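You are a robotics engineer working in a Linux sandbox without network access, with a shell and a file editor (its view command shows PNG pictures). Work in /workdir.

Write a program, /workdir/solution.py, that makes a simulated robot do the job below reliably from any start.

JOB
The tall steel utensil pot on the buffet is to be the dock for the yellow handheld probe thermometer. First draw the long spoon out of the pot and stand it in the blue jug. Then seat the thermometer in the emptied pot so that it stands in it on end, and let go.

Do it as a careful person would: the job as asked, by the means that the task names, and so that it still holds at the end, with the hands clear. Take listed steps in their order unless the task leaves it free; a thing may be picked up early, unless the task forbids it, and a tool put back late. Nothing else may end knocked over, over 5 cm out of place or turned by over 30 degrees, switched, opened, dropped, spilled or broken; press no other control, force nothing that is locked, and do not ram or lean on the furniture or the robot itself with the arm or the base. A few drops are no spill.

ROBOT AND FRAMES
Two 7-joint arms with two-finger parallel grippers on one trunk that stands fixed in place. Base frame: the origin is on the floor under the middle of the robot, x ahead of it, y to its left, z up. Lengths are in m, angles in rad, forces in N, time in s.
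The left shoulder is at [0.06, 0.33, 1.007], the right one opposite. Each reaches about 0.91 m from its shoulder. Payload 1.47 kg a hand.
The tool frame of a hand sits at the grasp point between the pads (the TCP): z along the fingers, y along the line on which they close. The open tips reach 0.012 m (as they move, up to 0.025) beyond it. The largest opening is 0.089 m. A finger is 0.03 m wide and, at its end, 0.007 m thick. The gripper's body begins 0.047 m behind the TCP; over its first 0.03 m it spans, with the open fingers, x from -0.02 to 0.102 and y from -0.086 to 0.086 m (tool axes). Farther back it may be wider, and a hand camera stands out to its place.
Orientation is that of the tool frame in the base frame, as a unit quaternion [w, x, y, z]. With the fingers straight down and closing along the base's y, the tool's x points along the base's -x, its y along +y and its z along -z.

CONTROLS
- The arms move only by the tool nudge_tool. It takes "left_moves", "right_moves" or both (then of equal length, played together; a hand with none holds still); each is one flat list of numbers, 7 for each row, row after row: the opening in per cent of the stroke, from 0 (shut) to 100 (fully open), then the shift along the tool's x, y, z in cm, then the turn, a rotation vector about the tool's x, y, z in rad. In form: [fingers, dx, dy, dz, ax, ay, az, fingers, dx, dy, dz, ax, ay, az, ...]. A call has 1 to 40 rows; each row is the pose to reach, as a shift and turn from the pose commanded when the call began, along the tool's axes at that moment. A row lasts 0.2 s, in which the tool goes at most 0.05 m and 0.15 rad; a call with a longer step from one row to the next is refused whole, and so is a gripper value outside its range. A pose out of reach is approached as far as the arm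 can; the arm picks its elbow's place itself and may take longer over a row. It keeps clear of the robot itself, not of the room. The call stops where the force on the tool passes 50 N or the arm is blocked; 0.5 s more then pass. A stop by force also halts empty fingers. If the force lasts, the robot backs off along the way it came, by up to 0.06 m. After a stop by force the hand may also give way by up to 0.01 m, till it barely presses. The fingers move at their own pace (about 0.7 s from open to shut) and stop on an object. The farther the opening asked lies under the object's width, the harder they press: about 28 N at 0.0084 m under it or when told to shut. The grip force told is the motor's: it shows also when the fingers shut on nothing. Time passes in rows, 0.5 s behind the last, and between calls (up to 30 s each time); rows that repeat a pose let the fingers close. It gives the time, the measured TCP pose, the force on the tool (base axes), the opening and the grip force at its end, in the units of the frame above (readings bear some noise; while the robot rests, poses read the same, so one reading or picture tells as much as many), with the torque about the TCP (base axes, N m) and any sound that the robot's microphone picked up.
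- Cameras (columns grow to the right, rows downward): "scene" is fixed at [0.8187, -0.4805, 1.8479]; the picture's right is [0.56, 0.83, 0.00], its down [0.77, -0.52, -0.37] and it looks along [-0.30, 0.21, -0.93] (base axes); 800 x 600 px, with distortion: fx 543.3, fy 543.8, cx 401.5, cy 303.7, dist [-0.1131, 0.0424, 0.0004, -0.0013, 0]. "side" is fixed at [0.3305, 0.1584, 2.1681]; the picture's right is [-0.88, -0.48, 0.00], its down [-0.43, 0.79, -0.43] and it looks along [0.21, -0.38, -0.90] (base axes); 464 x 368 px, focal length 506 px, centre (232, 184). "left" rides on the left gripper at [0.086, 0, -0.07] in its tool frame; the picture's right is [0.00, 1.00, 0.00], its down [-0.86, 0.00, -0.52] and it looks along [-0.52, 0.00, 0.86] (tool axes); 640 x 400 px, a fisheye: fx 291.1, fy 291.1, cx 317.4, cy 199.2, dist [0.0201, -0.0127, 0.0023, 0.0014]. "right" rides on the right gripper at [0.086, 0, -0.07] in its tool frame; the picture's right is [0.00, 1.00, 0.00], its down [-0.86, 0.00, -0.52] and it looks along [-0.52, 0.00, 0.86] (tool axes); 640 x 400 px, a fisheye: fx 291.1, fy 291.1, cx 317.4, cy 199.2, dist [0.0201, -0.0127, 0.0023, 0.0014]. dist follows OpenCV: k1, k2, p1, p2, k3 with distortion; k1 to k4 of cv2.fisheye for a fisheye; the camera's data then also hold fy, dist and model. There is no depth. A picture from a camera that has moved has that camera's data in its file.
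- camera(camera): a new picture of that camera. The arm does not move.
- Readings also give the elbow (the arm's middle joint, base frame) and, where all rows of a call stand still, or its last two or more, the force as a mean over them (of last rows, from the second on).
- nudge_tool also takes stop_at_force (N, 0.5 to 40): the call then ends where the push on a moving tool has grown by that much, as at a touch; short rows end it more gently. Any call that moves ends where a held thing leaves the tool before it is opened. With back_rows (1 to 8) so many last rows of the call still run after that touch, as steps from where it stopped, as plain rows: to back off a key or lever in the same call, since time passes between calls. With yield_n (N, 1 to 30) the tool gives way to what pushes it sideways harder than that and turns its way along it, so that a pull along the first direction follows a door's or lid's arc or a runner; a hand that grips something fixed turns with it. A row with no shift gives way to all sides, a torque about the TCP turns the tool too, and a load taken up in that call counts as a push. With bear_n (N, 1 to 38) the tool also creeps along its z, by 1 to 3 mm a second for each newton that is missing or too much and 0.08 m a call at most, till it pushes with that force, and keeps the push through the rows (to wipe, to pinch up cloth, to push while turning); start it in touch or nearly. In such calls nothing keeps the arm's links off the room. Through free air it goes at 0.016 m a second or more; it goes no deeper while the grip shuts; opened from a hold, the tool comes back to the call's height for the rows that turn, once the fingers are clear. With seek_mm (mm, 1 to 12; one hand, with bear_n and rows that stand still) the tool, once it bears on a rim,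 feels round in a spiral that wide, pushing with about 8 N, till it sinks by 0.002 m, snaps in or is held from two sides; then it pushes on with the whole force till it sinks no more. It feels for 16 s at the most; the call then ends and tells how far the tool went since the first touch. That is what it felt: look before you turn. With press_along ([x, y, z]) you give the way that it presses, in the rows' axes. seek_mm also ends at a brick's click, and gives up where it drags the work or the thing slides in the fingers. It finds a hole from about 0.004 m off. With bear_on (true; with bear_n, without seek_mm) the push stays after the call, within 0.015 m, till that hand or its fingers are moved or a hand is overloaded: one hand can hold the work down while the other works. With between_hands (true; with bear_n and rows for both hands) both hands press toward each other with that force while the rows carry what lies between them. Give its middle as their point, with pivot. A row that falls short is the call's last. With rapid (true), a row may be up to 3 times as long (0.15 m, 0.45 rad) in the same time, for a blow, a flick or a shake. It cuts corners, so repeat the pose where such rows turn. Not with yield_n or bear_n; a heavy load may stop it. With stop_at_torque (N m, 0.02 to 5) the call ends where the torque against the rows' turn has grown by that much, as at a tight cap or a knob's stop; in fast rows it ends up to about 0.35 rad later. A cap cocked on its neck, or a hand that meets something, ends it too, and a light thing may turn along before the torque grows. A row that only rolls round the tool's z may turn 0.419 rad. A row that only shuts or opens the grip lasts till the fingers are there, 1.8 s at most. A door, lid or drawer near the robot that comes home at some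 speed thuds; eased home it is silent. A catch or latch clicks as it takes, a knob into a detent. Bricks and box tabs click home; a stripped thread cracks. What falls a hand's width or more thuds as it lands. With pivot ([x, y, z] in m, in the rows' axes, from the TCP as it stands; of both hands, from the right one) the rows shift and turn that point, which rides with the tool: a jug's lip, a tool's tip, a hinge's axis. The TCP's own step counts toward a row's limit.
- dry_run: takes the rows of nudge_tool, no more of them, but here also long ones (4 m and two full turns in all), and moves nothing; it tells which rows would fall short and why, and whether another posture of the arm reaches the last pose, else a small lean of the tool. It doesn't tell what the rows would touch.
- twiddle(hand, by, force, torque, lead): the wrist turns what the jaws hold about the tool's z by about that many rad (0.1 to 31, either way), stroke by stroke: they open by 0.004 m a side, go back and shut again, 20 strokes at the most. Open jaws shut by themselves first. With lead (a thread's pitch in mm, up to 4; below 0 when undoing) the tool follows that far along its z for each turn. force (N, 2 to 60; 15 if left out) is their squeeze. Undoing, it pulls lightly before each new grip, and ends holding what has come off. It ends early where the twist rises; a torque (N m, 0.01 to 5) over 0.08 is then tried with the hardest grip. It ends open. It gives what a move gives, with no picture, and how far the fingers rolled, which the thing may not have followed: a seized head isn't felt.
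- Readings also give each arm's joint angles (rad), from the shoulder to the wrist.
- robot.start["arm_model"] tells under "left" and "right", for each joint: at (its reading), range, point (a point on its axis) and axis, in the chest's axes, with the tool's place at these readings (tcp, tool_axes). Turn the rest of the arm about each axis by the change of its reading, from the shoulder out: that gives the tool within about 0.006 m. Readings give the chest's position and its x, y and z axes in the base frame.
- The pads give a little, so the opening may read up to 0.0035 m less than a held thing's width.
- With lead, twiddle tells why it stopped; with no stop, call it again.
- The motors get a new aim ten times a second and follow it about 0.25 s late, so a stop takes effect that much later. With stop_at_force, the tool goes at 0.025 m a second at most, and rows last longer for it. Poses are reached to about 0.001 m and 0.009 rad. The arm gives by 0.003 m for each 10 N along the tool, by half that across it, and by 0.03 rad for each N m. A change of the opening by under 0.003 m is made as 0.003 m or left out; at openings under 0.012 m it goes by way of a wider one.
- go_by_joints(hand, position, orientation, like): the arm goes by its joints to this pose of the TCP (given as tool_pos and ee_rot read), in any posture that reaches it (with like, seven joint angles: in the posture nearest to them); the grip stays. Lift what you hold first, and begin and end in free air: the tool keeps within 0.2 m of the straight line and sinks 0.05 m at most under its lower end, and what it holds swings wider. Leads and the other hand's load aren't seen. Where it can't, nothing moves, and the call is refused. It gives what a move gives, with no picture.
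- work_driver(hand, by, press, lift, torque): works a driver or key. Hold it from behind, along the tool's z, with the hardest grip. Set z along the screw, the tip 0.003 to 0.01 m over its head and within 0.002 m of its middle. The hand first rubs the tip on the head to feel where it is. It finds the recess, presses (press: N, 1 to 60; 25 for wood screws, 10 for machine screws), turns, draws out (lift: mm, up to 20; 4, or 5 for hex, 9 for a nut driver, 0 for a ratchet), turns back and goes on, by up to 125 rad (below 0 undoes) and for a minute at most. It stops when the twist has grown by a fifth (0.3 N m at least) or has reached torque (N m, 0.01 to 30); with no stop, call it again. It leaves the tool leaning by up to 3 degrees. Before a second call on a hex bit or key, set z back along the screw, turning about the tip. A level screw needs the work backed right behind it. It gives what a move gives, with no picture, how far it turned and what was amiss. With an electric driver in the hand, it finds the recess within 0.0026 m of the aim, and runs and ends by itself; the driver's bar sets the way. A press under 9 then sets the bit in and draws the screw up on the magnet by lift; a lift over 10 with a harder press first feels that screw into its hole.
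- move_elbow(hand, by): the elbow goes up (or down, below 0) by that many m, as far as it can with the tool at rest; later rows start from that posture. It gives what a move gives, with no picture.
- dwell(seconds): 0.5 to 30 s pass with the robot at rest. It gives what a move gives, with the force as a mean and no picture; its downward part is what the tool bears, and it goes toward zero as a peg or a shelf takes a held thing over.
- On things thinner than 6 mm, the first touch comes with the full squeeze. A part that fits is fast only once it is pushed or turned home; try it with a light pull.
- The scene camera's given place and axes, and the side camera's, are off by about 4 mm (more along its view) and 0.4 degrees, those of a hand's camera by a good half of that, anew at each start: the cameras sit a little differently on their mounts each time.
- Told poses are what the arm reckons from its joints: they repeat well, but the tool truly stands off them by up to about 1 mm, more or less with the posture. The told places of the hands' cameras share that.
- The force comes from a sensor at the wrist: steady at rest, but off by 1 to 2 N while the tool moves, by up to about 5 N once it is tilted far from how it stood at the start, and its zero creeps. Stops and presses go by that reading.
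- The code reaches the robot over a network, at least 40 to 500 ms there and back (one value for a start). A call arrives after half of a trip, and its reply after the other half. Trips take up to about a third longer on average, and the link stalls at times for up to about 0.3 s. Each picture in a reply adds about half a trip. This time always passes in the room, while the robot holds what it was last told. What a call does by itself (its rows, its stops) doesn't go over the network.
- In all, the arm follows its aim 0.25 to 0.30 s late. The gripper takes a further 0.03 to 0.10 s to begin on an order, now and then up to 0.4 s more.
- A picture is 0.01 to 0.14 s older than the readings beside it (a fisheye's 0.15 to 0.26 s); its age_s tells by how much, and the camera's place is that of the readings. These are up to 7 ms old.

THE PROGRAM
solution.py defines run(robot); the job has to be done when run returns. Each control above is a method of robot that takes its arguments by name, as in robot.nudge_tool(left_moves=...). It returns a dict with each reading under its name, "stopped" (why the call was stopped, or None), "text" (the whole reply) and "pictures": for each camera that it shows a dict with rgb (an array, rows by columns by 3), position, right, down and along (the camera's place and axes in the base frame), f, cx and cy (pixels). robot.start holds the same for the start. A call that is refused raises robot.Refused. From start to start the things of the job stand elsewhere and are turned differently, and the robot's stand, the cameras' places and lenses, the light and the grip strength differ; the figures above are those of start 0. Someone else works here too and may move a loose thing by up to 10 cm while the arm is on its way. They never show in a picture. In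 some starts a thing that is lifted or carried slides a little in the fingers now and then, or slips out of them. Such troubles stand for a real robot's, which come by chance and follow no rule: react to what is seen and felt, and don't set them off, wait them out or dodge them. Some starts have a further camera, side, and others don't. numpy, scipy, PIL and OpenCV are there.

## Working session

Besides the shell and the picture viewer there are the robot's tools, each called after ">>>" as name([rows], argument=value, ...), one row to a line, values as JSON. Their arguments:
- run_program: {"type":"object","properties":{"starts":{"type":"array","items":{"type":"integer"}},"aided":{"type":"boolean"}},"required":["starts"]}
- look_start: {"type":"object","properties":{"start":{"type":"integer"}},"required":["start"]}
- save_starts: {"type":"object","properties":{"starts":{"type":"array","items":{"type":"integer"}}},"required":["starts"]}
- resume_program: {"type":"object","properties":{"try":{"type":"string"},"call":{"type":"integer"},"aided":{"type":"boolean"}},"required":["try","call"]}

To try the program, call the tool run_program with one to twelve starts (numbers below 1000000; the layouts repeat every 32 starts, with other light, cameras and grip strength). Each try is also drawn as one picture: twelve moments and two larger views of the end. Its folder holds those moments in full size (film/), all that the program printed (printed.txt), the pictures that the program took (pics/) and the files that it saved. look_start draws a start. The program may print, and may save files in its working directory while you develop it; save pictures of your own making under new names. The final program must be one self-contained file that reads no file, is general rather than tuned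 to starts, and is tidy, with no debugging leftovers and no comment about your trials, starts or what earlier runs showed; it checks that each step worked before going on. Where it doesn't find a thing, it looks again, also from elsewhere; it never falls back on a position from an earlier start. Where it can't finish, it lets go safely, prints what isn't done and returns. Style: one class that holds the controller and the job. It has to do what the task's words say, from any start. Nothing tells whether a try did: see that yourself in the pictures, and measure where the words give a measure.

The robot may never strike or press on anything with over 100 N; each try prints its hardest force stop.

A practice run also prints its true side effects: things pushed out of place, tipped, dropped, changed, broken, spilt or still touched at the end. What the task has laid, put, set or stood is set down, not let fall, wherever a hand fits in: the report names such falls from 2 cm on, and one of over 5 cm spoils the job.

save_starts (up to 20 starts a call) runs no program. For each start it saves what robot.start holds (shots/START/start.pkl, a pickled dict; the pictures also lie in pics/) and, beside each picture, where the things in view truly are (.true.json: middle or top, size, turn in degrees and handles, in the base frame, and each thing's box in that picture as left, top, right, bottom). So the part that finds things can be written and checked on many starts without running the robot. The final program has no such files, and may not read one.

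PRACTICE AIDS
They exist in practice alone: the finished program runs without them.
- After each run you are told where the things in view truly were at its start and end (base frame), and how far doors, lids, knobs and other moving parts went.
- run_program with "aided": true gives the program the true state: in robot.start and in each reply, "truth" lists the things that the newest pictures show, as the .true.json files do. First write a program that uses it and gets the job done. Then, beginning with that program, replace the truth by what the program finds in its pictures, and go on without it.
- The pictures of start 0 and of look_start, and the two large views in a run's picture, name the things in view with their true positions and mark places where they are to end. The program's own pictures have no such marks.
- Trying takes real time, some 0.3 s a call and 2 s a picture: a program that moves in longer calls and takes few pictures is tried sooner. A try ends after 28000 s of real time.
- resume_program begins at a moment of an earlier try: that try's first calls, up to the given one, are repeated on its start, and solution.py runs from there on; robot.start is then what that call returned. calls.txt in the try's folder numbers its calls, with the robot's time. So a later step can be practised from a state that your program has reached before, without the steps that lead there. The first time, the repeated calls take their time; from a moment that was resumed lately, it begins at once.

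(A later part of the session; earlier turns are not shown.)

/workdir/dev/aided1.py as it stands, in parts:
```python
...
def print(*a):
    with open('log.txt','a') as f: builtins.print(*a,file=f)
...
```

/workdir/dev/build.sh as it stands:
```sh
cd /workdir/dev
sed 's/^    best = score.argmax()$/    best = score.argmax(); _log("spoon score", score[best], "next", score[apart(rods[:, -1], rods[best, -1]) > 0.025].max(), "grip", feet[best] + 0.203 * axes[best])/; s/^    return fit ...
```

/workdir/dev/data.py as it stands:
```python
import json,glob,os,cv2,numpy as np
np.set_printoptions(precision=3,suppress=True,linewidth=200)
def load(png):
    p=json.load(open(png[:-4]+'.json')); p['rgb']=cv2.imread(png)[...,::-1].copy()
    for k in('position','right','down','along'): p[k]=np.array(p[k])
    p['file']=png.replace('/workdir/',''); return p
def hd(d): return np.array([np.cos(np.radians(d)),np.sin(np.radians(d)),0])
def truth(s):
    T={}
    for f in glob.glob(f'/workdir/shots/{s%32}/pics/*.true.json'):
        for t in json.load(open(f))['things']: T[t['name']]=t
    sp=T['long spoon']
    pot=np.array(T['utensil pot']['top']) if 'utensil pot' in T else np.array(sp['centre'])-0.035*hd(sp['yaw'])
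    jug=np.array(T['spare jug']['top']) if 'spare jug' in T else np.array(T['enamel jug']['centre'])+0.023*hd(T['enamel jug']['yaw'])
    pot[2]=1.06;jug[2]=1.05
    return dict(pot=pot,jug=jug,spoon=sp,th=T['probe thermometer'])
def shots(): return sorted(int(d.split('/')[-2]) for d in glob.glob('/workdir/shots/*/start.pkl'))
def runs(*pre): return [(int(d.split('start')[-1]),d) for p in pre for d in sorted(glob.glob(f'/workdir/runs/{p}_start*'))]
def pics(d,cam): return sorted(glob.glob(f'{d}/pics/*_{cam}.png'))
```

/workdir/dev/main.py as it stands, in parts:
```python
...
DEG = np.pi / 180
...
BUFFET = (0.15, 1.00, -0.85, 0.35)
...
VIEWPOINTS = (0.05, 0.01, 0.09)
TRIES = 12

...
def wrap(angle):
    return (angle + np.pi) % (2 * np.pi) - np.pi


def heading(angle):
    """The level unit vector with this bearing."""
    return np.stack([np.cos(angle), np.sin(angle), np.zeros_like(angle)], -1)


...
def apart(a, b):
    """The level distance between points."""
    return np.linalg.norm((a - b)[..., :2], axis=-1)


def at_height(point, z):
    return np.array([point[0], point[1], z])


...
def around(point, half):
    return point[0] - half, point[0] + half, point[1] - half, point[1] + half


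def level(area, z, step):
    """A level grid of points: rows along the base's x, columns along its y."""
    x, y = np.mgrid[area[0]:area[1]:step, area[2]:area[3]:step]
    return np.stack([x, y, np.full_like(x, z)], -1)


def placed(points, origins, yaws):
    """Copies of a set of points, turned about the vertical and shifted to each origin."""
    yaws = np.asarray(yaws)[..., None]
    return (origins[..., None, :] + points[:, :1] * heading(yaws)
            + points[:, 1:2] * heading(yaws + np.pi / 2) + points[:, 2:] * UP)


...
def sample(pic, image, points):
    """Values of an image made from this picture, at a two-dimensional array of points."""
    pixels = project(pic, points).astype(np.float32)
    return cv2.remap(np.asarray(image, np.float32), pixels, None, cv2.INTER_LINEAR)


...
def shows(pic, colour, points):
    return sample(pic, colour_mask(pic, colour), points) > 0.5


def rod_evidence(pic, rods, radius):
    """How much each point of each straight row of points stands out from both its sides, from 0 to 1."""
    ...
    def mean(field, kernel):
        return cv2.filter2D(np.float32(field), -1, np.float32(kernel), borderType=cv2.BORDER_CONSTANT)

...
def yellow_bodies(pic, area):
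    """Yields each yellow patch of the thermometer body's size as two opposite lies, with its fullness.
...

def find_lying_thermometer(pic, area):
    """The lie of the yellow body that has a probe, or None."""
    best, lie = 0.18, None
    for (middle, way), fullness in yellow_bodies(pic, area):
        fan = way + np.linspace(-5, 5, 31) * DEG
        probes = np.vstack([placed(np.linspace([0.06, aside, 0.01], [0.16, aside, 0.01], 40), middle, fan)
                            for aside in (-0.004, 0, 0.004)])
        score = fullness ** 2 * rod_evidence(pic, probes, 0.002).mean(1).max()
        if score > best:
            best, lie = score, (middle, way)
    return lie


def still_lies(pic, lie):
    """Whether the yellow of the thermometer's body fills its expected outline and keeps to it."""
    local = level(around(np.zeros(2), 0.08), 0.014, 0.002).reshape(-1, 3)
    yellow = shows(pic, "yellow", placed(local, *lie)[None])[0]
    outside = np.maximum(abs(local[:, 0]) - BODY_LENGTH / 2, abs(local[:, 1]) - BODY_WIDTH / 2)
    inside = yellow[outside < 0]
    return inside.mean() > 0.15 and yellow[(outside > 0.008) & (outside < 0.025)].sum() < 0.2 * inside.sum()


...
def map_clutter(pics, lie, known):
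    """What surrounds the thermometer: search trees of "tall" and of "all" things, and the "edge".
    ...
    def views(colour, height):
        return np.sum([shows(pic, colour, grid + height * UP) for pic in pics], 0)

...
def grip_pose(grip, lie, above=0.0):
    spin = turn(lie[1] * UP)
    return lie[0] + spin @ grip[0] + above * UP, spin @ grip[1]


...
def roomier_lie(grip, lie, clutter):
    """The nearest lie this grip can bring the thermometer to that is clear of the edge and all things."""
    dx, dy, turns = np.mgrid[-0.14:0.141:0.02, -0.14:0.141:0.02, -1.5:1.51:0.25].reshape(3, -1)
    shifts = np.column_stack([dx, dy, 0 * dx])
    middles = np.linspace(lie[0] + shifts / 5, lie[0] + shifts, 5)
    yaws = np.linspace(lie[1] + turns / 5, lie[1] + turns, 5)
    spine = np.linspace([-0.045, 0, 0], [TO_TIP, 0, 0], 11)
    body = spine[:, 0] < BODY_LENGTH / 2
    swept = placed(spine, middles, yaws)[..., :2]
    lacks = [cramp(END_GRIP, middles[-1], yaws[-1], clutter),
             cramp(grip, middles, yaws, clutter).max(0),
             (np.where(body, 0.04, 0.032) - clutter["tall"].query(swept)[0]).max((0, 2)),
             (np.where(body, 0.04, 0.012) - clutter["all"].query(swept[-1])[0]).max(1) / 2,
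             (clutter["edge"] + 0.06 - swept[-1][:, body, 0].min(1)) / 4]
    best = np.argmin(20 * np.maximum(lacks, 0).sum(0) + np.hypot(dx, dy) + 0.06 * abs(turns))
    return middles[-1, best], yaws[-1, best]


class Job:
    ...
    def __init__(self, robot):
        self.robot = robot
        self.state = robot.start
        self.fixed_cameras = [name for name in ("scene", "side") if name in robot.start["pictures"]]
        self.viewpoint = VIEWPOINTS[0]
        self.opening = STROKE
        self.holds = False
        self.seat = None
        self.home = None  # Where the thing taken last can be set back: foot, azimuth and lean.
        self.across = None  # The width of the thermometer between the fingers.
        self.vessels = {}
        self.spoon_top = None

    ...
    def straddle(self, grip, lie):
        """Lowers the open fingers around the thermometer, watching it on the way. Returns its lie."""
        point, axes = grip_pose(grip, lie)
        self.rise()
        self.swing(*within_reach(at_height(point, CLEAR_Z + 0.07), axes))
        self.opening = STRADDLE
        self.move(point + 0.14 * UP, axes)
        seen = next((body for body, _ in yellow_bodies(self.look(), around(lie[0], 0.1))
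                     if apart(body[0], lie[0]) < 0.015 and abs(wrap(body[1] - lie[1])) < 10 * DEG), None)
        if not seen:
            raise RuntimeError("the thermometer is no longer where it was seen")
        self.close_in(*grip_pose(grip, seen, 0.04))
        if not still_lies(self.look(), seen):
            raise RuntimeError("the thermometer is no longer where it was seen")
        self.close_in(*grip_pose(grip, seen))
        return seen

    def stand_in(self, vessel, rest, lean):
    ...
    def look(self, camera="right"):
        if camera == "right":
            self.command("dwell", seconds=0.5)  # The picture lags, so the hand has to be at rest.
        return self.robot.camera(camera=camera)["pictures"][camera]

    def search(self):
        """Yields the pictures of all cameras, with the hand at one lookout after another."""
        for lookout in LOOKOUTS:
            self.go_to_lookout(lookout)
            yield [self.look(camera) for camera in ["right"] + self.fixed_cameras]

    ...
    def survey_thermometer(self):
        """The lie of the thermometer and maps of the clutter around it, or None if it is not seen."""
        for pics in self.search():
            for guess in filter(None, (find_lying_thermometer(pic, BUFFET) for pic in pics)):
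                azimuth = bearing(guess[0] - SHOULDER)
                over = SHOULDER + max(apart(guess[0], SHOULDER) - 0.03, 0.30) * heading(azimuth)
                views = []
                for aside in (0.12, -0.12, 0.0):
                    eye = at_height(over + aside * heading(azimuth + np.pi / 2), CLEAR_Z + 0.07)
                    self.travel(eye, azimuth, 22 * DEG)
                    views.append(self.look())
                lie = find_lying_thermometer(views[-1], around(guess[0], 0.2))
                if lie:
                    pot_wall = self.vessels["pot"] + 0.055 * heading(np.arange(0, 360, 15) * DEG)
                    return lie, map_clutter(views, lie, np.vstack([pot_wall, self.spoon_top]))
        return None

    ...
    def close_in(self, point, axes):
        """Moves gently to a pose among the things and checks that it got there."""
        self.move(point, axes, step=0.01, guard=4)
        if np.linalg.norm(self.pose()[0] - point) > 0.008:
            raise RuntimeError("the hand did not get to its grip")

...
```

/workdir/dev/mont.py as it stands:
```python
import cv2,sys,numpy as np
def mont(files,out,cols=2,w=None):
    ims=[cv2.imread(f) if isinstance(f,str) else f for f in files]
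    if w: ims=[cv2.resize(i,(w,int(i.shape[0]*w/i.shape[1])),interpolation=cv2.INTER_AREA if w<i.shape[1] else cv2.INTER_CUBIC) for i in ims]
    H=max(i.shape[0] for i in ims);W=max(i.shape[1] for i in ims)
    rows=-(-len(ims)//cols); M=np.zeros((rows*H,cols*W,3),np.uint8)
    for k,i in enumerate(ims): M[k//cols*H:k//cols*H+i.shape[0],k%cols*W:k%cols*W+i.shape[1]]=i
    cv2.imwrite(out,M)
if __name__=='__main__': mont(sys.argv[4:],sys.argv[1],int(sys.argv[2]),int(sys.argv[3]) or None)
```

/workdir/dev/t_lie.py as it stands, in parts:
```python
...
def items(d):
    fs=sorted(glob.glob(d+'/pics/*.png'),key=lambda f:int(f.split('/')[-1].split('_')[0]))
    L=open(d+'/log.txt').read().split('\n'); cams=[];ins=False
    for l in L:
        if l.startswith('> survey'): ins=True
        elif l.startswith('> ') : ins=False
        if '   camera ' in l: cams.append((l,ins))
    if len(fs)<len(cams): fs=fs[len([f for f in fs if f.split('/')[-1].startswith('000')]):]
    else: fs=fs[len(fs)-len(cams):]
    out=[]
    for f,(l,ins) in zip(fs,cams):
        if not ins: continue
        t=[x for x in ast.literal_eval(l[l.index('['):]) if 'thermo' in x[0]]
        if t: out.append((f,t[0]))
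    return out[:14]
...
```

>>> run_program(starts=[20,21,22,23,24,25])

```text
start 20: the program ran to its end; ended at 203 s after 148 calls; force stops 0; side effects: none; picture: runs/027_start20/film.png
truly, at the start (base frame, m): long spoon middle [0.644, -0.169, 1.02], turned -171.0 degrees; spare jug top [0.463, -0.187, 0.905], turned 81.0 degrees; probe thermometer middle [0.414, -0.415, 0.909], turned 90.0 degrees; utensil pot top [0.679, -0.163, 0.904], turned 169.0 degrees; cheese slice middle [0.349, 0.039, 0.927], turned 66.0 degrees; margarine tub lid middle [0.468, 0.019, 0.961], turned -66.0 degrees; cheese slice middle [0.349, 0.059, 0.924], turned 40.0 degrees; cheese slice middle [0.351, 0.037, 0.918], turned -12.0 degrees; cheese slice middle [0.361, 0.05, 0.921], turned 14.0 degrees; cheese slice middle [0.347, 0.057, 0.915], turned -38.0 degrees; cheese slice middle [0.353, 0.037, 0.909], turned -90.0 degrees; cheese slice middle [0.36, 0.054, 0.912], turned -64.0 degrees; cream cheese tub lid middle [0.468, 0.114, 0.981], turned -75.0 degrees; margarine tub middle [0.468, 0.019, 0.933], turned -66.0 degrees; cheese platter middle [0.408, 0.054, 0.908], turned -90.0 degrees; enamel jug middle [0.459, -0.21, 0.975], turned 81.0 degrees
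truly, at the end (base frame, m): long spoon middle [0.481, -0.156, 1.021], turned -122.0 degrees; spare jug top [0.463, -0.187, 0.905], turned 82.0 degrees; probe thermometer middle [0.706, -0.14, 1.013], turned -130.0 degrees; utensil pot top [0.68, -0.16, 0.904], turned 165.0 degrees; enamel jug middle [0.46, -0.209, 0.975], turned 82.0 degrees; thermometer button middle [0.702, -0.141, 1.099], slid to -0.0 (shut 0.0, open 0.003); cream cheese tub lid middle [0.468, 0.114, 0.981], turned -75.0 degrees; jam pouch middle [0.591, -0.389, 0.977], turned -96.0 degrees; napkin wad middle [0.384, 0.456, 0.983], turned -90.0 degrees; cheese slice middle [0.349, 0.059, 0.924], turned 40.0 degrees; jam pouch middle [0.643, -0.389, 0.977], turned -96.0 degrees; cream cheese tub middle [0.468, 0.114, 0.943], turned -75.0 degrees; napkin wad middle [0.384, 0.473, 0.98], turned -90.0 degrees; utensil pot middle [0.68, -0.16, 0.98], turned 165.0 degrees; cheese slice middle [0.349, 0.039, 0.927], turned 66.0 degrees; cheese slice middle [0.361, 0.05, 0.921], turned 14.0 degrees
truly, parts that move: thermometer button slides from 0 (shut) to 3 (open) mm: -0 at the start, -0 to -0 on the way, -0 at the end; bread tongs arm turns from 0 (shut) to 14 (open) degrees: -0 at the start, -0 to -0 on the way, -0 at the end; toaster lever slides from 0 (shut) to 76 (open) mm: -0 at the start, -0 to -0 on the way, -0 at the end; toaster browning dial turns from 0 (shut) to 250 (open) degrees: 100 at the start, 100 to 100 on the way, 100 at the end; toaster cancel button slides from 0 (shut) to 2 (open) mm: -0 at the start, -0 to -0 on the way, -0 at the end; bread box lid turns from 0 (shut) to 88 (open) degrees: -0 at the start, -0 to -0 on the way, -0 at the end

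start 21: the program ran to its end; ended at 481 s after 372 calls; force stops 0; side effects: none; picture: runs/027_start21/film.png
truly, at the start (base frame, m): long spoon middle [0.737, -0.218, 1.02], turned -148.0 degrees; spare jug top [0.313, -0.143, 0.905], turned -127.0 degrees; probe thermometer middle [0.27, -0.365, 0.909], turned -86.0 degrees; utensil pot top [0.766, -0.199, 0.904], turned -167.0 degrees; enamel jug middle [0.327, -0.125, 0.975], turned -127.0 degrees; margarine tub lid middle [0.418, 0.119, 0.961], turned -66.0 degrees; bread tongs middle [0.506, -0.442, 0.907], turned -5.0 degrees; cake cover middle [0.486, -0.674, 0.984], turned -132.0 degrees; bread tongs arm middle [0.511, -0.423, 0.907], turned to -0.0 degrees (shut 0.0, open 14.0); cheese slice middle [0.299, 0.139, 0.927], turned 66.0 degrees; banana bread piece middle [0.527, -0.59, 0.925], turned -131.0 degrees; margarine tub middle [0.418, 0.119, 0.933], turned -66.0 degrees; cheese slice middle [0.301, 0.137, 0.918], turned -12.0 degrees; banana bread piece middle [0.487, -0.635, 0.925], turned -135.0 degrees; cheese slice middle [0.311, 0.15, 0.921], turned 14.0 degrees; cheese slice middle [0.299, 0.159, 0.924], turned 40.0 degrees
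truly, at the end (base frame, m): long spoon middle [0.312, -0.108, 1.021], turned -89.0 degrees; spare jug top [0.313, -0.143, 0.905], turned -127.0 degrees; probe thermometer middle [0.275, -0.401, 0.916], turned -140.0 degrees; utensil pot top [0.766, -0.199, 0.904], turned -168.0 degrees; cream cheese tub lid middle [0.418, 0.214, 0.981], turned -75.0 degrees; jam pouch middle [0.541, -0.288, 0.977], turned -96.0 degrees; jam pouch middle [0.593, -0.288, 0.977], turned -96.0 degrees; margarine tub lid middle [0.418, 0.119, 0.961], turned -66.0 degrees; cheese slice middle [0.299, 0.159, 0.924], turned 40.0 degrees; enamel jug middle [0.327, -0.125, 0.975], turned -127.0 degrees; cheese slice middle [0.299, 0.139, 0.927], turned 66.0 degrees; cream cheese tub middle [0.418, 0.214, 0.943], turned -75.0 degrees; cheese slice middle [0.311, 0.15, 0.921], turned 14.0 degrees; cheese slice middle [0.297, 0.157, 0.915], turned -38.0 degrees; cheese slice middle [0.301, 0.137, 0.918], turned -12.0 degrees; jam pouch middle [0.645, -0.288, 0.977], turned -96.0 degrees
truly, parts that move: bread tongs arm turns from 0 (shut) to 14 (open) degrees: -0 at the start, -0 to -0 on the way, -0 at the end; thermometer button slides from 0 (shut) to 3 (open) mm: -0 at the start, -0 to -0 on the way, -0 at the end; toaster browning dial turns from 0 (shut) to 250 (open) degrees: 100 at the start, 100 to 100 on the way, 100 at the end; toaster lever slides from 0 (shut) to 76 (open) mm: -0 at the start, -0 to -0 on the way, -0 at the end; toaster cancel button slides from 0 (shut) to 2 (open) mm: -0 at the start, -0 to -0 on the way, -0 at the end; bread box lid turns from 0 (shut) to 88 (open) degrees: -0 at the start, -0 to -0 on the way, -0 at the end
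Not done: seating the thermometer in the pot (the thermometer is no longer where it was seen).

start 22: the program ran to its end; ended at 227 s after 133 calls; force stops 0; side effects: none; picture: runs/027_start22/film.png
truly, at the start (base frame, m): long spoon middle [0.746, -0.082, 1.02], turned 129.0 degrees; spare jug top [0.463, -0.146, 0.905], turned -68.0 degrees; probe thermometer middle [0.342, -0.378, 0.909], turned -151.0 degrees; utensil pot top [0.768, -0.109, 0.904], turned 109.0 degrees; margarine tub lid middle [0.418, 0.069, 0.961], turned -66.0 degrees; cream cheese tub lid middle [0.418, 0.164, 0.981], turned -75.0 degrees; margarine tub middle [0.418, 0.069, 0.933], turned -66.0 degrees; enamel jug middle [0.455, -0.125, 0.975], turned -68.0 degrees; cheese slice middle [0.299, 0.089, 0.927], turned 66.0 degrees; cheese slice middle [0.311, 0.1, 0.921], turned 14.0 degrees; cheese slice middle [0.301, 0.087, 0.918], turned -12.0 degrees; cheese slice middle [0.299, 0.109, 0.924], turned 40.0 degrees; cream cheese tub middle [0.418, 0.164, 0.943], turned -75.0 degrees; cheese platter middle [0.358, 0.104, 0.908], turned -90.0 degrees; cheese slice middle [0.303, 0.087, 0.909], turned -90.0 degrees; cheese slice middle [0.31, 0.104, 0.912], turned -64.0 degrees
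truly, at the end (base frame, m): long spoon middle [0.48, -0.114, 1.021], turned 179.0 degrees; spare jug top [0.463, -0.146, 0.905], turned -68.0 degrees; probe thermometer middle [0.795, -0.094, 1.013], turned -148.0 degrees; utensil pot top [0.77, -0.109, 0.904], turned 111.0 degrees; cream cheese tub lid middle [0.418, 0.164, 0.981], turned -75.0 degrees; enamel jug middle [0.455, -0.125, 0.975], turned -68.0 degrees; jam pouch middle [0.541, -0.339, 0.977], turned -96.0 degrees; jam pouch middle [0.593, -0.339, 0.977], turned -96.0 degrees; cream cheese tub middle [0.418, 0.164, 0.943], turned -75.0 degrees; margarine tub lid middle [0.418, 0.069, 0.961], turned -66.0 degrees; cheese slice middle [0.299, 0.109, 0.924], turned 40.0 degrees; cheese slice middle [0.299, 0.089, 0.927], turned 66.0 degrees; cheese slice middle [0.311, 0.1, 0.921], turned 14.0 degrees; cheese slice middle [0.297, 0.107, 0.915], turned -38.0 degrees; jam pouch middle [0.645, -0.339, 0.977], turned -96.0 degrees; cheese slice middle [0.301, 0.087, 0.918], turned -12.0 degrees
truly, parts that move: thermometer button slides from 0 (shut) to 3 (open) mm: -0 at the start, -0 to -0 on the way, -0 at the end; toaster lever slides from 0 (shut) to 76 (open) mm: -0 at the start, -0 to -0 on the way, -0 at the end; toaster cancel button slides from 0 (shut) to 2 (open) mm: -0 at the start, -0 to -0 on the way, -0 at the end; toaster browning dial turns from 0 (shut) to 250 (open) degrees: 100 at the start, 100 to 100 on the way, 100 at the end; bread tongs arm turns from 0 (shut) to 14 (open) degrees: -0 at the start, -0 to -0 on the way, -0 at the end

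start 23: the program ran to its end; ended at 201 s after 142 calls; force stops 0; side effects: none; picture: runs/027_start23/film.png
truly, at the start (base frame, m): long spoon middle [0.589, -0.191, 1.02], turned -151.0 degrees; probe thermometer middle [0.352, -0.425, 0.909], turned 64.0 degrees; utensil pot top [0.62, -0.174, 0.904], turned -171.0 degrees; enamel jug middle [0.388, -0.095, 0.975], turned 2.0 degrees; cheese slice middle [0.349, 0.089, 0.927], turned 66.0 degrees; margarine tub lid middle [0.468, 0.069, 0.961], turned -66.0 degrees; cheese slice middle [0.351, 0.087, 0.918], turned -12.0 degrees; cheese slice middle [0.349, 0.109, 0.924], turned 40.0 degrees; cheese slice middle [0.361, 0.1, 0.921], turned 14.0 degrees; cheese slice middle [0.353, 0.087, 0.909], turned -90.0 degrees; cheese slice middle [0.347, 0.107, 0.915], turned -38.0 degrees; thermometer button middle [0.315, -0.501, 0.921], slid to -0.0 (shut 0.0, open 0.003); cheese slice middle [0.36, 0.104, 0.912], turned -64.0 degrees; margarine tub middle [0.468, 0.069, 0.933], turned -66.0 degrees; cream cheese tub lid middle [0.468, 0.164, 0.981], turned -75.0 degrees; cheese platter middle [0.408, 0.104, 0.908], turned -90.0 degrees
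truly, at the end (base frame, m): long spoon middle [0.421, -0.058, 1.022], turned -105.0 degrees; spare jug top [0.412, -0.094, 0.905], turned 4.0 degrees; probe thermometer middle [0.648, -0.159, 1.013], turned -153.0 degrees; utensil pot top [0.621, -0.174, 0.904], turned -170.0 degrees; thermometer button middle [0.647, -0.16, 1.099], slid to -0.0 (shut 0.0, open 0.003); cream cheese tub lid middle [0.468, 0.164, 0.981], turned -75.0 degrees; enamel jug middle [0.389, -0.095, 0.975], turned 4.0 degrees; jam pouch middle [0.591, -0.339, 0.977], turned -96.0 degrees; utensil pot middle [0.621, -0.174, 0.98], turned -170.0 degrees; cheese slice middle [0.349, 0.109, 0.924], turned 40.0 degrees; jam pouch middle [0.643, -0.339, 0.977], turned -96.0 degrees; cheese slice middle [0.349, 0.089, 0.927], turned 66.0 degrees; cheese slice middle [0.361, 0.1, 0.921], turned 14.0 degrees; cheese slice middle [0.347, 0.107, 0.915], turned -38.0 degrees; cream cheese tub middle [0.468, 0.164, 0.943], turned -75.0 degrees; cheese slice middle [0.351, 0.087, 0.918], turned -12.0 degrees
truly, parts that move: thermometer button slides from 0 (shut) to 3 (open) mm: -0 at the start, -0 to -0 on the way, -0 at the end; bread tongs arm turns from 0 (shut) to 14 (open) degrees: -0 at the start, -0 to -0 on the way, -0 at the end; toaster cancel button slides from 0 (shut) to 2 (open) mm: -0 at the start, -0 to -0 on the way, -0 at the end; toaster lever slides from 0 (shut) to 76 (open) mm: -0 at the start, -0 to -0 on the way, -0 at the end; toaster browning dial turns from 0 (shut) to 250 (open) degrees: 100 at the start, 100 to 100 on the way, 100 at the end; toaster oven temperature dial turns from 0 (shut) to 270 (open) degrees: 0 at the start, 0 to 0 on the way, 0 at the end

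start 24: the program ran to its end; ended at 213 s after 142 calls; force stops 0; side effects: none; picture: runs/027_start24/film.png
truly, at the start (base frame, m): long spoon middle [0.769, -0.167, 1.02], turned -51.0 degrees; spare jug top [0.488, -0.111, 0.905], turned 96.0 degrees; probe thermometer middle [0.339, -0.238, 0.909], turned 99.0 degrees; utensil pot top [0.747, -0.14, 0.904], turned -70.0 degrees; thermometer button middle [0.352, -0.322, 0.921], slid to -0.0 (shut 0.0, open 0.003); margarine tub lid middle [0.468, 0.119, 0.961], turned -66.0 degrees; cheese slice middle [0.349, 0.139, 0.927], turned 66.0 degrees; cheese slice middle [0.351, 0.137, 0.918], turned -12.0 degrees; cheese slice middle [0.349, 0.159, 0.924], turned 40.0 degrees; cheese slice middle [0.361, 0.15, 0.921], turned 14.0 degrees; cheese slice middle [0.353, 0.137, 0.909], turned -90.0 degrees; cheese slice middle [0.347, 0.157, 0.915], turned -38.0 degrees; cheese slice middle [0.36, 0.154, 0.912], turned -64.0 degrees; enamel jug middle [0.49, -0.134, 0.975], turned 96.0 degrees; margarine tub middle [0.468, 0.119, 0.933], turned -66.0 degrees; cream cheese tub lid middle [0.468, 0.214, 0.981], turned -75.0 degrees
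truly, at the end (base frame, m): long spoon middle [0.507, -0.081, 1.021], turned 55.0 degrees; spare jug top [0.488, -0.111, 0.905], turned 96.0 degrees; probe thermometer middle [0.776, -0.123, 1.014], turned -152.0 degrees; utensil pot top [0.748, -0.138, 0.904], turned -70.0 degrees; cream cheese tub lid middle [0.468, 0.214, 0.981], turned -75.0 degrees; enamel jug middle [0.49, -0.134, 0.975], turned 96.0 degrees; jam pouch middle [0.591, -0.288, 0.977], turned -96.0 degrees; cheese slice middle [0.349, 0.159, 0.924], turned 40.0 degrees; cheese slice middle [0.349, 0.139, 0.927], turned 66.0 degrees; cheese slice middle [0.361, 0.15, 0.921], turned 14.0 degrees; margarine tub lid middle [0.468, 0.119, 0.961], turned -66.0 degrees; jam pouch middle [0.643, -0.288, 0.977], turned -96.0 degrees; cheese slice middle [0.347, 0.157, 0.915], turned -38.0 degrees; cheese slice middle [0.351, 0.137, 0.918], turned -12.0 degrees; cheese slice middle [0.36, 0.154, 0.912], turned -64.0 degrees; thermometer button middle [0.772, -0.126, 1.099], slid to -0.0 (shut 0.0, open 0.003)
truly, parts that move: thermometer button slides from 0 (shut) to 3 (open) mm: -0 at the start, -0 to -0 on the way, -0 at the end; bread tongs arm turns from 0 (shut) to 14 (open) degrees: -0 at the start, -0 to -0 on the way, -0 at the end; toaster cancel button slides from 0 (shut) to 2 (open) mm: -0 at the start, -0 to -0 on the way, -0 at the end; toaster browning dial turns from 0 (shut) to 250 (open) degrees: 100 at the start, 100 to 100 on the way, 100 at the end; toaster lever slides from 0 (shut) to 76 (open) mm: -0 at the start, -0 to -0 on the way, -0 at the end; bread box lid turns from 0 (shut) to 88 (open) degrees: -0 at the start, -0 to -0 on the way, -0 at the end

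start 25: the program ran to its end; ended at 311 s after 177 calls; force stops 0; side effects: none; picture: runs/027_start25/film.png
truly, at the start (base frame, m): long spoon middle [0.596, -0.162, 1.02], turned -61.0 degrees; spare jug top [0.389, -0.2, 0.905], turned -42.0 degrees; probe thermometer middle [0.37, -0.43, 0.909], turned -90.0 degrees; utensil pot top [0.579, -0.131, 0.904], turned -81.0 degrees; enamel jug middle [0.372, -0.185, 0.975], turned -42.0 degrees; cake cover middle [0.536, -0.674, 0.984], turned -132.0 degrees; cheese slice middle [0.349, 0.139, 0.927], turned 66.0 degrees; margarine tub lid middle [0.468, 0.119, 0.961], turned -66.0 degrees; cheese slice middle [0.351, 0.137, 0.918], turned -12.0 degrees; cheese slice middle [0.361, 0.15, 0.921], turned 14.0 degrees; cheese slice middle [0.353, 0.137, 0.909], turned -90.0 degrees; cheese slice middle [0.349, 0.159, 0.924], turned 40.0 degrees; cheese slice middle [0.347, 0.157, 0.915], turned -38.0 degrees; cheese slice middle [0.36, 0.154, 0.912], turned -64.0 degrees; margarine tub middle [0.468, 0.119, 0.933], turned -66.0 degrees; banana bread piece middle [0.536, -0.635, 0.925], turned -135.0 degrees
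truly, at the end (base frame, m): long spoon middle [0.402, -0.167, 1.021], turned 71.0 degrees; spare jug top [0.389, -0.2, 0.905], turned -42.0 degrees; probe thermometer middle [0.598, -0.105, 1.014], turned -127.0 degrees; utensil pot top [0.58, -0.131, 0.904], turned -79.0 degrees; thermometer button middle [0.596, -0.109, 1.099], slid to -0.0 (shut 0.0, open 0.003); enamel jug middle [0.372, -0.185, 0.975], turned -42.0 degrees; cream cheese tub lid middle [0.468, 0.214, 0.981], turned -75.0 degrees; jam pouch middle [0.591, -0.289, 0.977], turned -96.0 degrees; utensil pot middle [0.58, -0.131, 0.98], turned -79.0 degrees; cheese slice middle [0.349, 0.159, 0.924], turned 40.0 degrees; cheese slice middle [0.349, 0.139, 0.927], turned 66.0 degrees; cheese slice middle [0.361, 0.15, 0.921], turned 14.0 degrees; margarine tub lid middle [0.468, 0.119, 0.961], turned -66.0 degrees; cheese slice middle [0.347, 0.157, 0.915], turned -38.0 degrees; jam pouch middle [0.643, -0.289, 0.977], turned -96.0 degrees; cheese slice middle [0.351, 0.137, 0.918], turned -12.0 degrees
truly, parts that move: thermometer button slides from 0 (shut) to 3 (open) mm: -0 at the start, -0 to -0 on the way, -0 at the end; bread tongs arm turns from 0 (shut) to 14 (open) degrees: -0 at the start, -0 to -0 on the way, -0 at the end; toaster cancel button slides from 0 (shut) to 2 (open) mm: -0 at the start, -0 to -0 on the way, -0 at the end; toaster lever slides from 0 (shut) to 76 (open) mm: -0 at the start, -0 to -0 on the way, -0 at the end; toaster browning dial turns from 0 (shut) to 250 (open) degrees: 100 at the start, 100 to 100 on the way, 100 at the end
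```

```bash
cd /workdir/runs; sed -n '76,150p' 027_start21/calls.txt | grep -v dwell | cut -c1-60 | paste - - | column -t -s$'\t'; ls 027_start21/pics | grep png | wc -l; grep -c camera 027_start21/calls.txt
```

```text
120
116bash: column: command not found
```

```bash
cd /workdir/runs; sed -n '76,150p' 027_start21/calls.txt | grep -v dwell | cut -c1-50 | tr '\n' ';'; cat > ../dev/pic2.py <<'E'
import sys,glob,re
sys.path.insert(0,'/workdir/dev')
def pic(run,n):
    d='/workdir/runs/'+run
    fs=sorted(glob.glob(d+'/pics/*.png'),key=lambda f:int(f.split('/')[-1].split('_')[0]))
    calls=[int(re.search(r'\d+',l).group()) for l in open(d+'/calls.txt') if 'camera' in l]
    return fs[len(fs)-len(calls):][calls.index(int(n))]
if __name__=='__main__':
    from mont import mont
    fs=[pic(sys.argv[1],n) for n in sys.argv[2:]];print([f.split('/')[-1] for f in fs])
    mont(fs,'/workdir/dev/a.png',3,480)
E
```

```text
77 104.4 s camera;78 107.4 s go_by_joints;79 109.0 s nudge_tool;81 110.4 s camera;82 115.1 s nudge_tool;84 116.4 s camera;85 118.8 s nudge_tool;86 120.3 s nudge_tool;87 123.5 s nudge_tool;88 127.3 s nudge_tool;89 128.4 s nudge_tool;90 129.7 s nudge_tool;91 131.4 s nudge_tool;92 133.5 s nudge_tool;93 134.9 s go_by_joints;94 136.6 s nudge_tool;96 137.9 s camera;97 142.8 s nudge_tool;99 144.2 s camera;100 146.5 s nudge_tool;101 148.4 s nudge_tool;102 149.5 s nudge_tool;103 151.5 s nudge_tool;104 153.2 s nudge_tool;105 154.6 s nudge_tool;106 156.5 s nudge_tool;107 158.0 s nudge_tool;108 160.5 s go_by_joints;110 161.8 s camera;111 162.1 s camera;112 162.3 s camera;113 164.1 s go_by_joints;115 165.4 s camera;116 167.4 s go_by_joints;118 168.7 s camera;119 170.2 s go_by_joints;121 171.5 s camera;122 173.7 s go_by_joints;123 175.4 s nudge_tool;125 176.7 s camera;126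 181.5 s nudge_tool;128 182.8 s camera;129 184.0 s nudge_tool;130 186.1 s nudge_tool;131 187.8 s nudge_tool;132 189.7 s go_by_joints;134 191.0 s camera;135 191.3 s camera;136 191.5 s camera;137 193.3 s go_by_joints;139 194.6 s camera;140 196.7 s go_by_joints;142 198.0 s camera;143 199.5 s go_by_joints;145 200.8 s camera;146 203.0 s go_by_joints;147 204.7 s nudge_tool;149 206.0 s camera;150 210.8 s nudge_tool;
```

```bash
cd /workdir/runs; python3 ../dev/pic2.py 027_start21 84 99 121 125 128 152
```

```text
['101_right.png', '119_right.png', '144_right.png', '148_right.png', '152_right.png', '177_right.png']
```

View /workdir/dev/a.png

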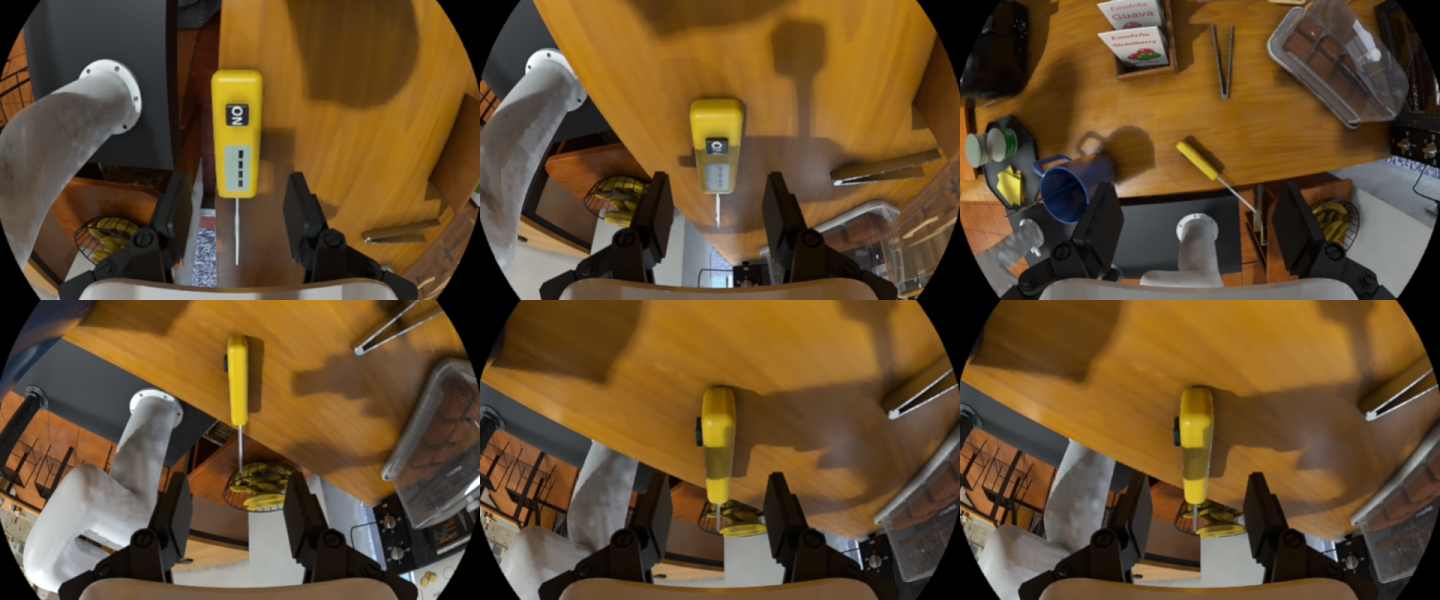

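```bash
cd /workdir/dev; python3 - <<'E'
from main import *
from data import load
from pic2 import pic
p=load(pic('027_start21',121)); lie=find_lying_thermometer(p,BUFFET); print(lie)
p=load(pic('027_start21',128))
local = level(around(np.zeros(2), 0.08), 0.014, 0.002).reshape(-1, 3)
pts=placed(local,*lie); y=shows(p,"yellow",pts[None])[0]
o=np.maximum(abs(local[:,0])-.05,abs(local[:,1])-.016); ring=(o>.008)&(o<.025)
print(y[o<0].mean(),y[ring].sum()/y[o<0].sum(),'beyond edge share',(pts[ring&y,0]<0.265).mean())
E
cd ../runs; for s in 20 22 23 24 25; do echo -n "$s: "; awk '$1>62{printf "%s", substr($4,1,1)}' 027_start$s/calls.txt | sed 's/dc/L/g'; echo; done
```

```text
(array([ 0.321, -0.362,  0.9  ]), 3.836329423208919)
0.5170068027210885 0.24210526315789474 beyond edge share 0.14130434782608695
20: ngLccgLgLgLgnLnLnnnnnnnnngLccgLgLgLgnLnLnnnnnnLnnLnnnnnnngLnLnLnLnng
22: ngLccgLgLgLgnLnLnnnnnnnngnLnLnnnnnnLnnLnnnnnnngLnLnLnLnng
23: ngLccgLgLgLgnLnLnnngLccgLgLgLgnLnLnnnnnnLnnLnnnnnnngLnLnLnLnng
24: ngLccgLgLgLgnLnLnnngLccgLgLgLgnLnLnnnnnnLnnLnnnnnnngLnLnLnLnng
25: LcgLgLgLgnLnLnnnnnnnngnLnLnnnnnnnngLcgLcgLgLgLgnLnLnnnnnnnngnLnLnnnnnnLnnLnnnnnnngLnLnLnLnng
```

```bash
cd /workdir/dev; python3 - <<'E'
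from main import *
from data import load
from pic2 import pic
from mont import mont
p=load(pic('027_start21',121)); lie=find_lying_thermometer(p,BUFFET)
p=load(pic('027_start21',125)); lie=next(b for b,_ in yellow_bodies(p,around(lie[0],.1)) if apart(b[0],lie[0])<.015 and abs(wrap(b[1]-lie[1]))<.17); print(lie, np.array([.275,-.401])-.06*heading(-140*DEG)[:2])
p=load(pic('027_start21',128))
local = level(around(np.zeros(2), 0.08), 0.014, 0.002); sh=local.shape[:2]; local=local.reshape(-1,3)
pts=placed(local,*lie); y=shows(p,"yellow",pts[None])[0]
o=np.maximum(abs(local[:,0])-.05,abs(local[:,1])-.016); ring=(o>.008)&(o<.025)
print(y[o<0].mean(),y[ring].sum()/y[o<0].sum())
im=np.uint8(sample(p,p['rgb'],pts.reshape(*sh,3)))[...,::-1]
m=np.zeros((len(y),3),np.uint8); m[y]=255; m[ring,0]=128; m[o<0,2]=128
mont([im,m.reshape(*sh,3)],'a.png',2,320)
E
```

```text
(array([ 0.315, -0.367,  0.9  ]), 3.8438497906531395) [ 0.321 -0.362]
0.54421768707483 0.2425
```

View /workdir/dev/a.png

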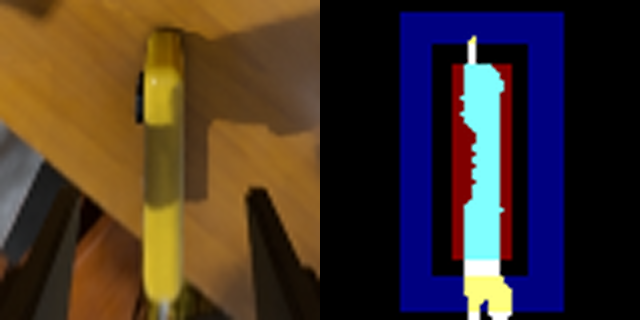

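```bash
cd /workdir/dev; cp main.py main_v27.py; python3 - <<'E'
s=open('main.py').read()
def rep(a,b):
    global s
    assert s.count(a)==1,(s.count(a),a)
    s=s.replace(a,b)
rep('''    """Whether the yellow of the thermometer's body fills its expected outline and keeps to it."""
    local = level(around(np.zeros(2), 0.08), 0.014, 0.002).reshape(-1, 3)
''','''    """Whether the yellow of the body's free end fills its expected outline and keeps to it."""
    local = level((-0.08, 0.0, -0.04, 0.04), 0.014, 0.002).reshape(-1, 3)
''')
rep('''def still_lies(pic, lie):''','''def alike(lie, other):
    return apart(lie[0], other[0]) < 0.015 and abs(wrap(lie[1] - other[1])) < 10 * DEG


def still_lies(pic, lie):''')
rep('''        seen = next((body for body, _ in yellow_bodies(self.look(), around(lie[0], 0.1))
                     if apart(body[0], lie[0]) < 0.015 and abs(wrap(body[1] - lie[1])) < 10 * DEG), None)
        if not seen:
            raise RuntimeError("the thermometer is no longer where it was seen")
        self.close_in(*grip_pose(grip, seen, 0.04))
        if not still_lies(self.look(), seen):
            raise RuntimeError("the thermometer is no longer where it was seen")
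        self.close_in(*grip_pose(grip, seen))
        return seen
''','''        bodies = [body for body, _ in yellow_bodies(self.look(), around(lie[0], 0.1)) if alike(body, lie)]
        if bodies:
            lie = bodies[0]
        else:
            self.doubt(lie)
        self.close_in(*grip_pose(grip, lie, 0.04))
        if not still_lies(self.look(), lie):
            self.doubt(lie)
        self.close_in(*grip_pose(grip, lie))
        return lie

    def doubt(self, lie):
        """Breaks off a grasp to look afresh, unless a fresh look has already borne this lie out."""
        if not (self.doubted and alike(lie, self.doubted)):
            self.doubted = lie
            raise RuntimeError("the thermometer is no longer where it was seen")
''')
rep('''        self.vessels = {}
''','''        self.doubted = None
        self.vessels = {}
''')
rep('''                lie = find_lying_thermometer(views[-1], around(guess[0], 0.2))
                if lie:
                    pot_wall = self.vessels["pot"] + 0.055 * heading(np.arange(0, 360, 15) * DEG)
                    return lie, map_clutter(views, lie, np.vstack([pot_wall, self.spoon_top]))
''','''                for view in reversed(views):
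                    lie = find_lying_thermometer(view, around(guess[0], 0.2))
                    if lie:
                        return lie, map_clutter(views, lie, np.vstack([pot_wall, self.spoon_top]))
''')
rep('''or None if it is not seen."""
''','''or None if it is not seen."""
        pot_wall = self.vessels["pot"] + 0.055 * heading(np.arange(0, 360, 15) * DEG)
''')
rep('''(clutter["edge"] + 0.06 - swept[-1][:, body, 0].min(1)) / 4]''','''(clutter["edge"] + 0.09 - swept[-1][:, body, 0].min(1)) / 6]''')
rep("TRIES = 12","TRIES = 16")
open('main.py','w').write(s)
E
cat > t_still.py <<'E'
import glob,ast,numpy as np
from main import *
import main_v27
from data import load
def stats(p,lie,x1):
    local = level((-0.08, x1, -0.04, 0.04), 0.014, 0.002).reshape(-1, 3)
    y=shows(p,"yellow",placed(local,*lie)[None])[0]
    o=np.maximum(abs(local[:,0])-.05,abs(local[:,1])-.016); ring=(o>.008)&(o<.025)
    return y[o<0].mean(),y[ring].sum()/max(1,y[o<0].sum())
rows=[]
for d in sorted(glob.glob('../runs/02[0456]_start*')+glob.glob('../runs/01[279]_start*')):
    fs=sorted(glob.glob(d+'/pics/*.png'),key=lambda f:int(f.split('/')[-1].split('_')[0]))
    L=open(d+'/log.txt').read().split('\n'); C=[i for i,l in enumerate(L) if '   camera ' in l]
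    if len(fs)<len(C): continue
    fs=fs[len(fs)-len(C):]
    for k,i in enumerate(C):
        if 'still_lies' in L[i+1]:
            T=[[x for x in ast.literal_eval(L[j][L[j].index('['):]) if 'thermo' in x[0]] for j in (C[k-1],i)]
            if not T[0]: continue
            t=T[0][0]; lie=(at_height(t[1],.9)-.06*heading(t[2]*DEG),t[2]*DEG)
            b=[b for b,_ in yellow_bodies(load(fs[k-1]),around(lie[0],.1)) if alike(b,lie)]
            if not b: print('no body',d); continue
            moved=np.linalg.norm(np.array(T[1][0][1])-t[1]) if T[1] else 9
            p=load(fs[k]); rows.append((moved,*stats(p,b[0],0.0),*stats(p,b[0],0.04),t[3],d[-11:]))
for r in rows:
    if r[0]>0.003 or r[1]<.5 or r[2]>.03: print('moved %.3f  half: %.2f %.2f   most: %.2f %.2f tilt %s %s'%r)
print(len(rows))
E
python3 t_still.py
```

```text
moved 0.070  half: 0.00 0.00   most: 0.00 0.00 tilt 0 /012_start4
moved 0.094  half: 0.00 0.00   most: 0.00 0.00 tilt 0 017_start38
moved 0.000  half: 0.46 0.00   most: 0.39 0.00 tilt 0 017_start38
moved 0.068  half: 0.00 0.00   most: 0.15 0.34 tilt 0 017_start48
moved 0.084  half: 0.00 0.00   most: 0.00 0.00 tilt 0 019_start32
moved 0.095  half: 0.00 103.00   most: 0.00 103.00 tilt 0 019_start44
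moved 0.111  half: 0.00 0.00   most: 0.00 0.00 tilt 0 019_start46
moved 0.000  half: 0.59 0.03   most: 0.63 0.02 tilt 90 020_start18
moved 0.068  half: 0.00 82.00   most: 0.00 82.00 tilt 0 020_start40
moved 0.105  half: 0.00 0.00   most: 0.00 0.00 tilt 0 020_start47
moved 0.091  half: 0.10 1.47   most: 0.05 1.47 tilt 0 024_start18
moved 0.000  half: 0.65 0.08   most: 0.66 0.04 tilt 90 024_start18
moved 0.052  half: 0.00 0.00   most: 0.03 0.00 tilt 0 025_start66
moved 0.067  half: 0.00 38.00   most: 0.00 38.00 tilt 0 025_start77
moved 0.122  half: 0.00 0.00   most: 0.00 0.00 tilt 0 025_start80
moved 0.102  half: 0.00 0.00   most: 0.00 0.00 tilt 0 26_start100
moved 0.098  half: 0.00 0.00   most: 0.00 0.00 tilt 0 026_start98
92
```

```bash
cd /workdir/dev; cat > t_fp.py <<'E'
import glob,ast,numpy as np
from main import *
from data import load
from multiprocessing import Pool
def scores(pic,area):
    for (middle, way), fullness in yellow_bodies(pic, area):
        fan = way + np.linspace(-5, 5, 31) * DEG
        probes = np.vstack([placed(np.linspace([0.06, aside, 0.01], [0.16, aside, 0.01], 40), middle, fan) for aside in (-0.004, 0, 0.004)])
        yield fullness ** 2 * rod_evidence(pic, probes, 0.002).mean(1).max(), middle, way
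def one(d):
    fs=sorted(glob.glob(d+'/pics/*.png'),key=lambda f:int(f.split('/')[-1].split('_')[0]))
    L=open(d+'/log.txt').read().split('\n'); C=[];ins=False
    for l in L:
        if l.startswith('> '): ins=l.startswith('> survey')
        if '   camera ' in l: C.append((l,ins))
    if len(fs)<len(C): return []
    fs=fs[len(fs)-len(C):]; out=[]
    for f,(l,ins) in list(zip(fs,C))[:60]:
        t=[x for x in ast.literal_eval(l[l.index('['):]) if 'thermo' in x[0]]
        if not ins or not t: continue
        R=list(scores(load(f),BUFFET)); ok=[r for r in R if apart(r[1]+.06*heading(r[2]),np.array(t[0][1]))<.025]
        bad=[r for r in R if apart(r[1]+.06*heading(r[2]),np.array(t[0][1]))>=.025]
        b=max(bad,key=lambda r:r[0],default=(0,0,0))
        out.append((f[8:],max([r[0] for r in ok],default=0),b,t[0][1]))
    return out
if __name__=='__main__':
    with Pool(2) as p: R=sum(p.map(one,sorted(glob.glob('../runs/02[0456]_start*')+glob.glob('../runs/01[279]_start*'))),[])
    print(len(R),'true pct',np.percentile([r[1] for r in R if r[1]>0],[1,5,50]))
    for r in sorted(R,key=lambda r:-r[2][0])[:12]: print(r[0],'%.2f bad %.2f'%(r[1],r[2][0]),r[2][1][:2],r[3][:2])
E
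OMP_NUM_THREADS=1 python3 t_fp.py
```

```text
456 true pct [0.018 0.168 0.607]
012_start10/pics/088_right.png 0.64 bad 0.26 [ 0.448 -0.408] [0.387, -0.416]
025_start74/pics/113_scene.png 0.62 bad 0.24 [ 0.443 -0.409] [0.385, -0.415]
025_start74/pics/081_scene.png 0.62 bad 0.23 [ 0.445 -0.409] [0.387, -0.416]
026_start106/pics/179_right.png 0.66 bad 0.22 [ 0.448 -0.405] [0.387, -0.416]
025_start74/pics/148_right.png 0.65 bad 0.22 [ 0.446 -0.416] [0.387, -0.413]
025_start74/pics/117_right.png 0.63 bad 0.21 [ 0.444 -0.411] [0.385, -0.415]
024_start40/pics/136_right.png 0.37 bad 0.21 [ 0.385 -0.42 ] [0.333, -0.385]
026_start106/pics/173_right.png 0.54 bad 0.21 [ 0.448 -0.405] [0.387, -0.416]
025_start74/pics/080_right.png 0.58 bad 0.20 [ 0.446 -0.411] [0.387, -0.416]
025_start74/pics/085_right.png 0.61 bad 0.20 [ 0.446 -0.411] [0.387, -0.416]
025_start74/pics/092_right.png 0.65 bad 0.20 [ 0.447 -0.411] [0.387, -0.416]
025_start74/pics/143_right.png 0.61 bad 0.20 [ 0.446 -0.415] [0.387, -0.413]
```

```bash
cd /workdir/dev; python3 - <<'E'
s=open('main.py').read()
def rep(a,b):
    global s
    assert s.count(a)==1,(s.count(a),a)
    s=s.replace(a,b)
rep('''                for view in reversed(views):
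                    lie = find_lying_thermometer(view, around(guess[0], 0.2))
                    if lie:
                        return lie, map_clutter(views, lie, np.vstack([pot_wall, self.spoon_top]))
''','''                lie = find_lying_thermometer(views, around(guess[0], 0.2))
                if lie:
                    return lie, map_clutter(views, lie, np.vstack([pot_wall, self.spoon_top]))
''')
rep("(find_lying_thermometer(pic, BUFFET) for pic in pics)","(find_lying_thermometer([pic], BUFFET) for pic in pics)")
rep('''def find_lying_thermometer(pic, area):
    """The lie of the yellow body that has a probe, or None."""
    best, lie = 0.18, None
    for (middle, way), fullness in yellow_bodies(pic, area):
        fan = way + np.linspace(-5, 5, 31) * DEG
        probes = np.vstack([placed(np.linspace([0.06, aside, 0.01], [0.16, aside, 0.01], 40), middle, fan)
                            for aside in (-0.004, 0, 0.004)])
        score = fullness ** 2 * rod_evidence(pic, probes, 0.002).mean(1).max()
        if score > best:
            best, lie = score, (middle, way)
    return lie
''','''def find_lying_thermometer(pics, area):
    """The lie of the yellow body that most clearly has a probe, or None."""
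    probes = [np.linspace([0.06, aside, 0.01], [0.16, aside, 0.01], 40) for aside in (-0.004, 0, 0.004)]
    best, lie = 0.18, None
    for pic in pics:
        for (middle, way), fullness in yellow_bodies(pic, area):
            fan = np.vstack([placed(probe, middle, way + np.linspace(-5, 5, 31) * DEG) for probe in probes])
            score = fullness ** 2 * rod_evidence(pic, fan, 0.002).mean(1).max()
            if score > best:
                best, lie = score, (middle, way)
    return lie
''')
open('main.py','w').write(s)
E
sh build.sh; awk 'length>112' main.py; cat > drops.sh <<'E'
for d in /workdir/runs/$1_start*; do echo "== $(basename $d)"; awk '/left the tool/{print "slip", $1, $5,$6,$7; w=1} /TROUBLE/&&!/slipped/{print; w=1} /REFUSED/{print} w&&/camera/&&/thermo/{sub(/.*thermometer/,""); print "   now",$0; w=0} /< take_th/{print} /> shift/{print "shift"} /seat fit/{print substr($0,1,42)}' $d/log.txt | cut -c1-100 | tr '\n' ';' | sed 's/TROUBLE dock_thermometer//g; s/< take_thermometer \[\]/take/g; s/  */ /g'; echo; grep "camera right" $d/log.txt | tail -1 | cut -c1-200; done
E
```

```text
(no output)
```

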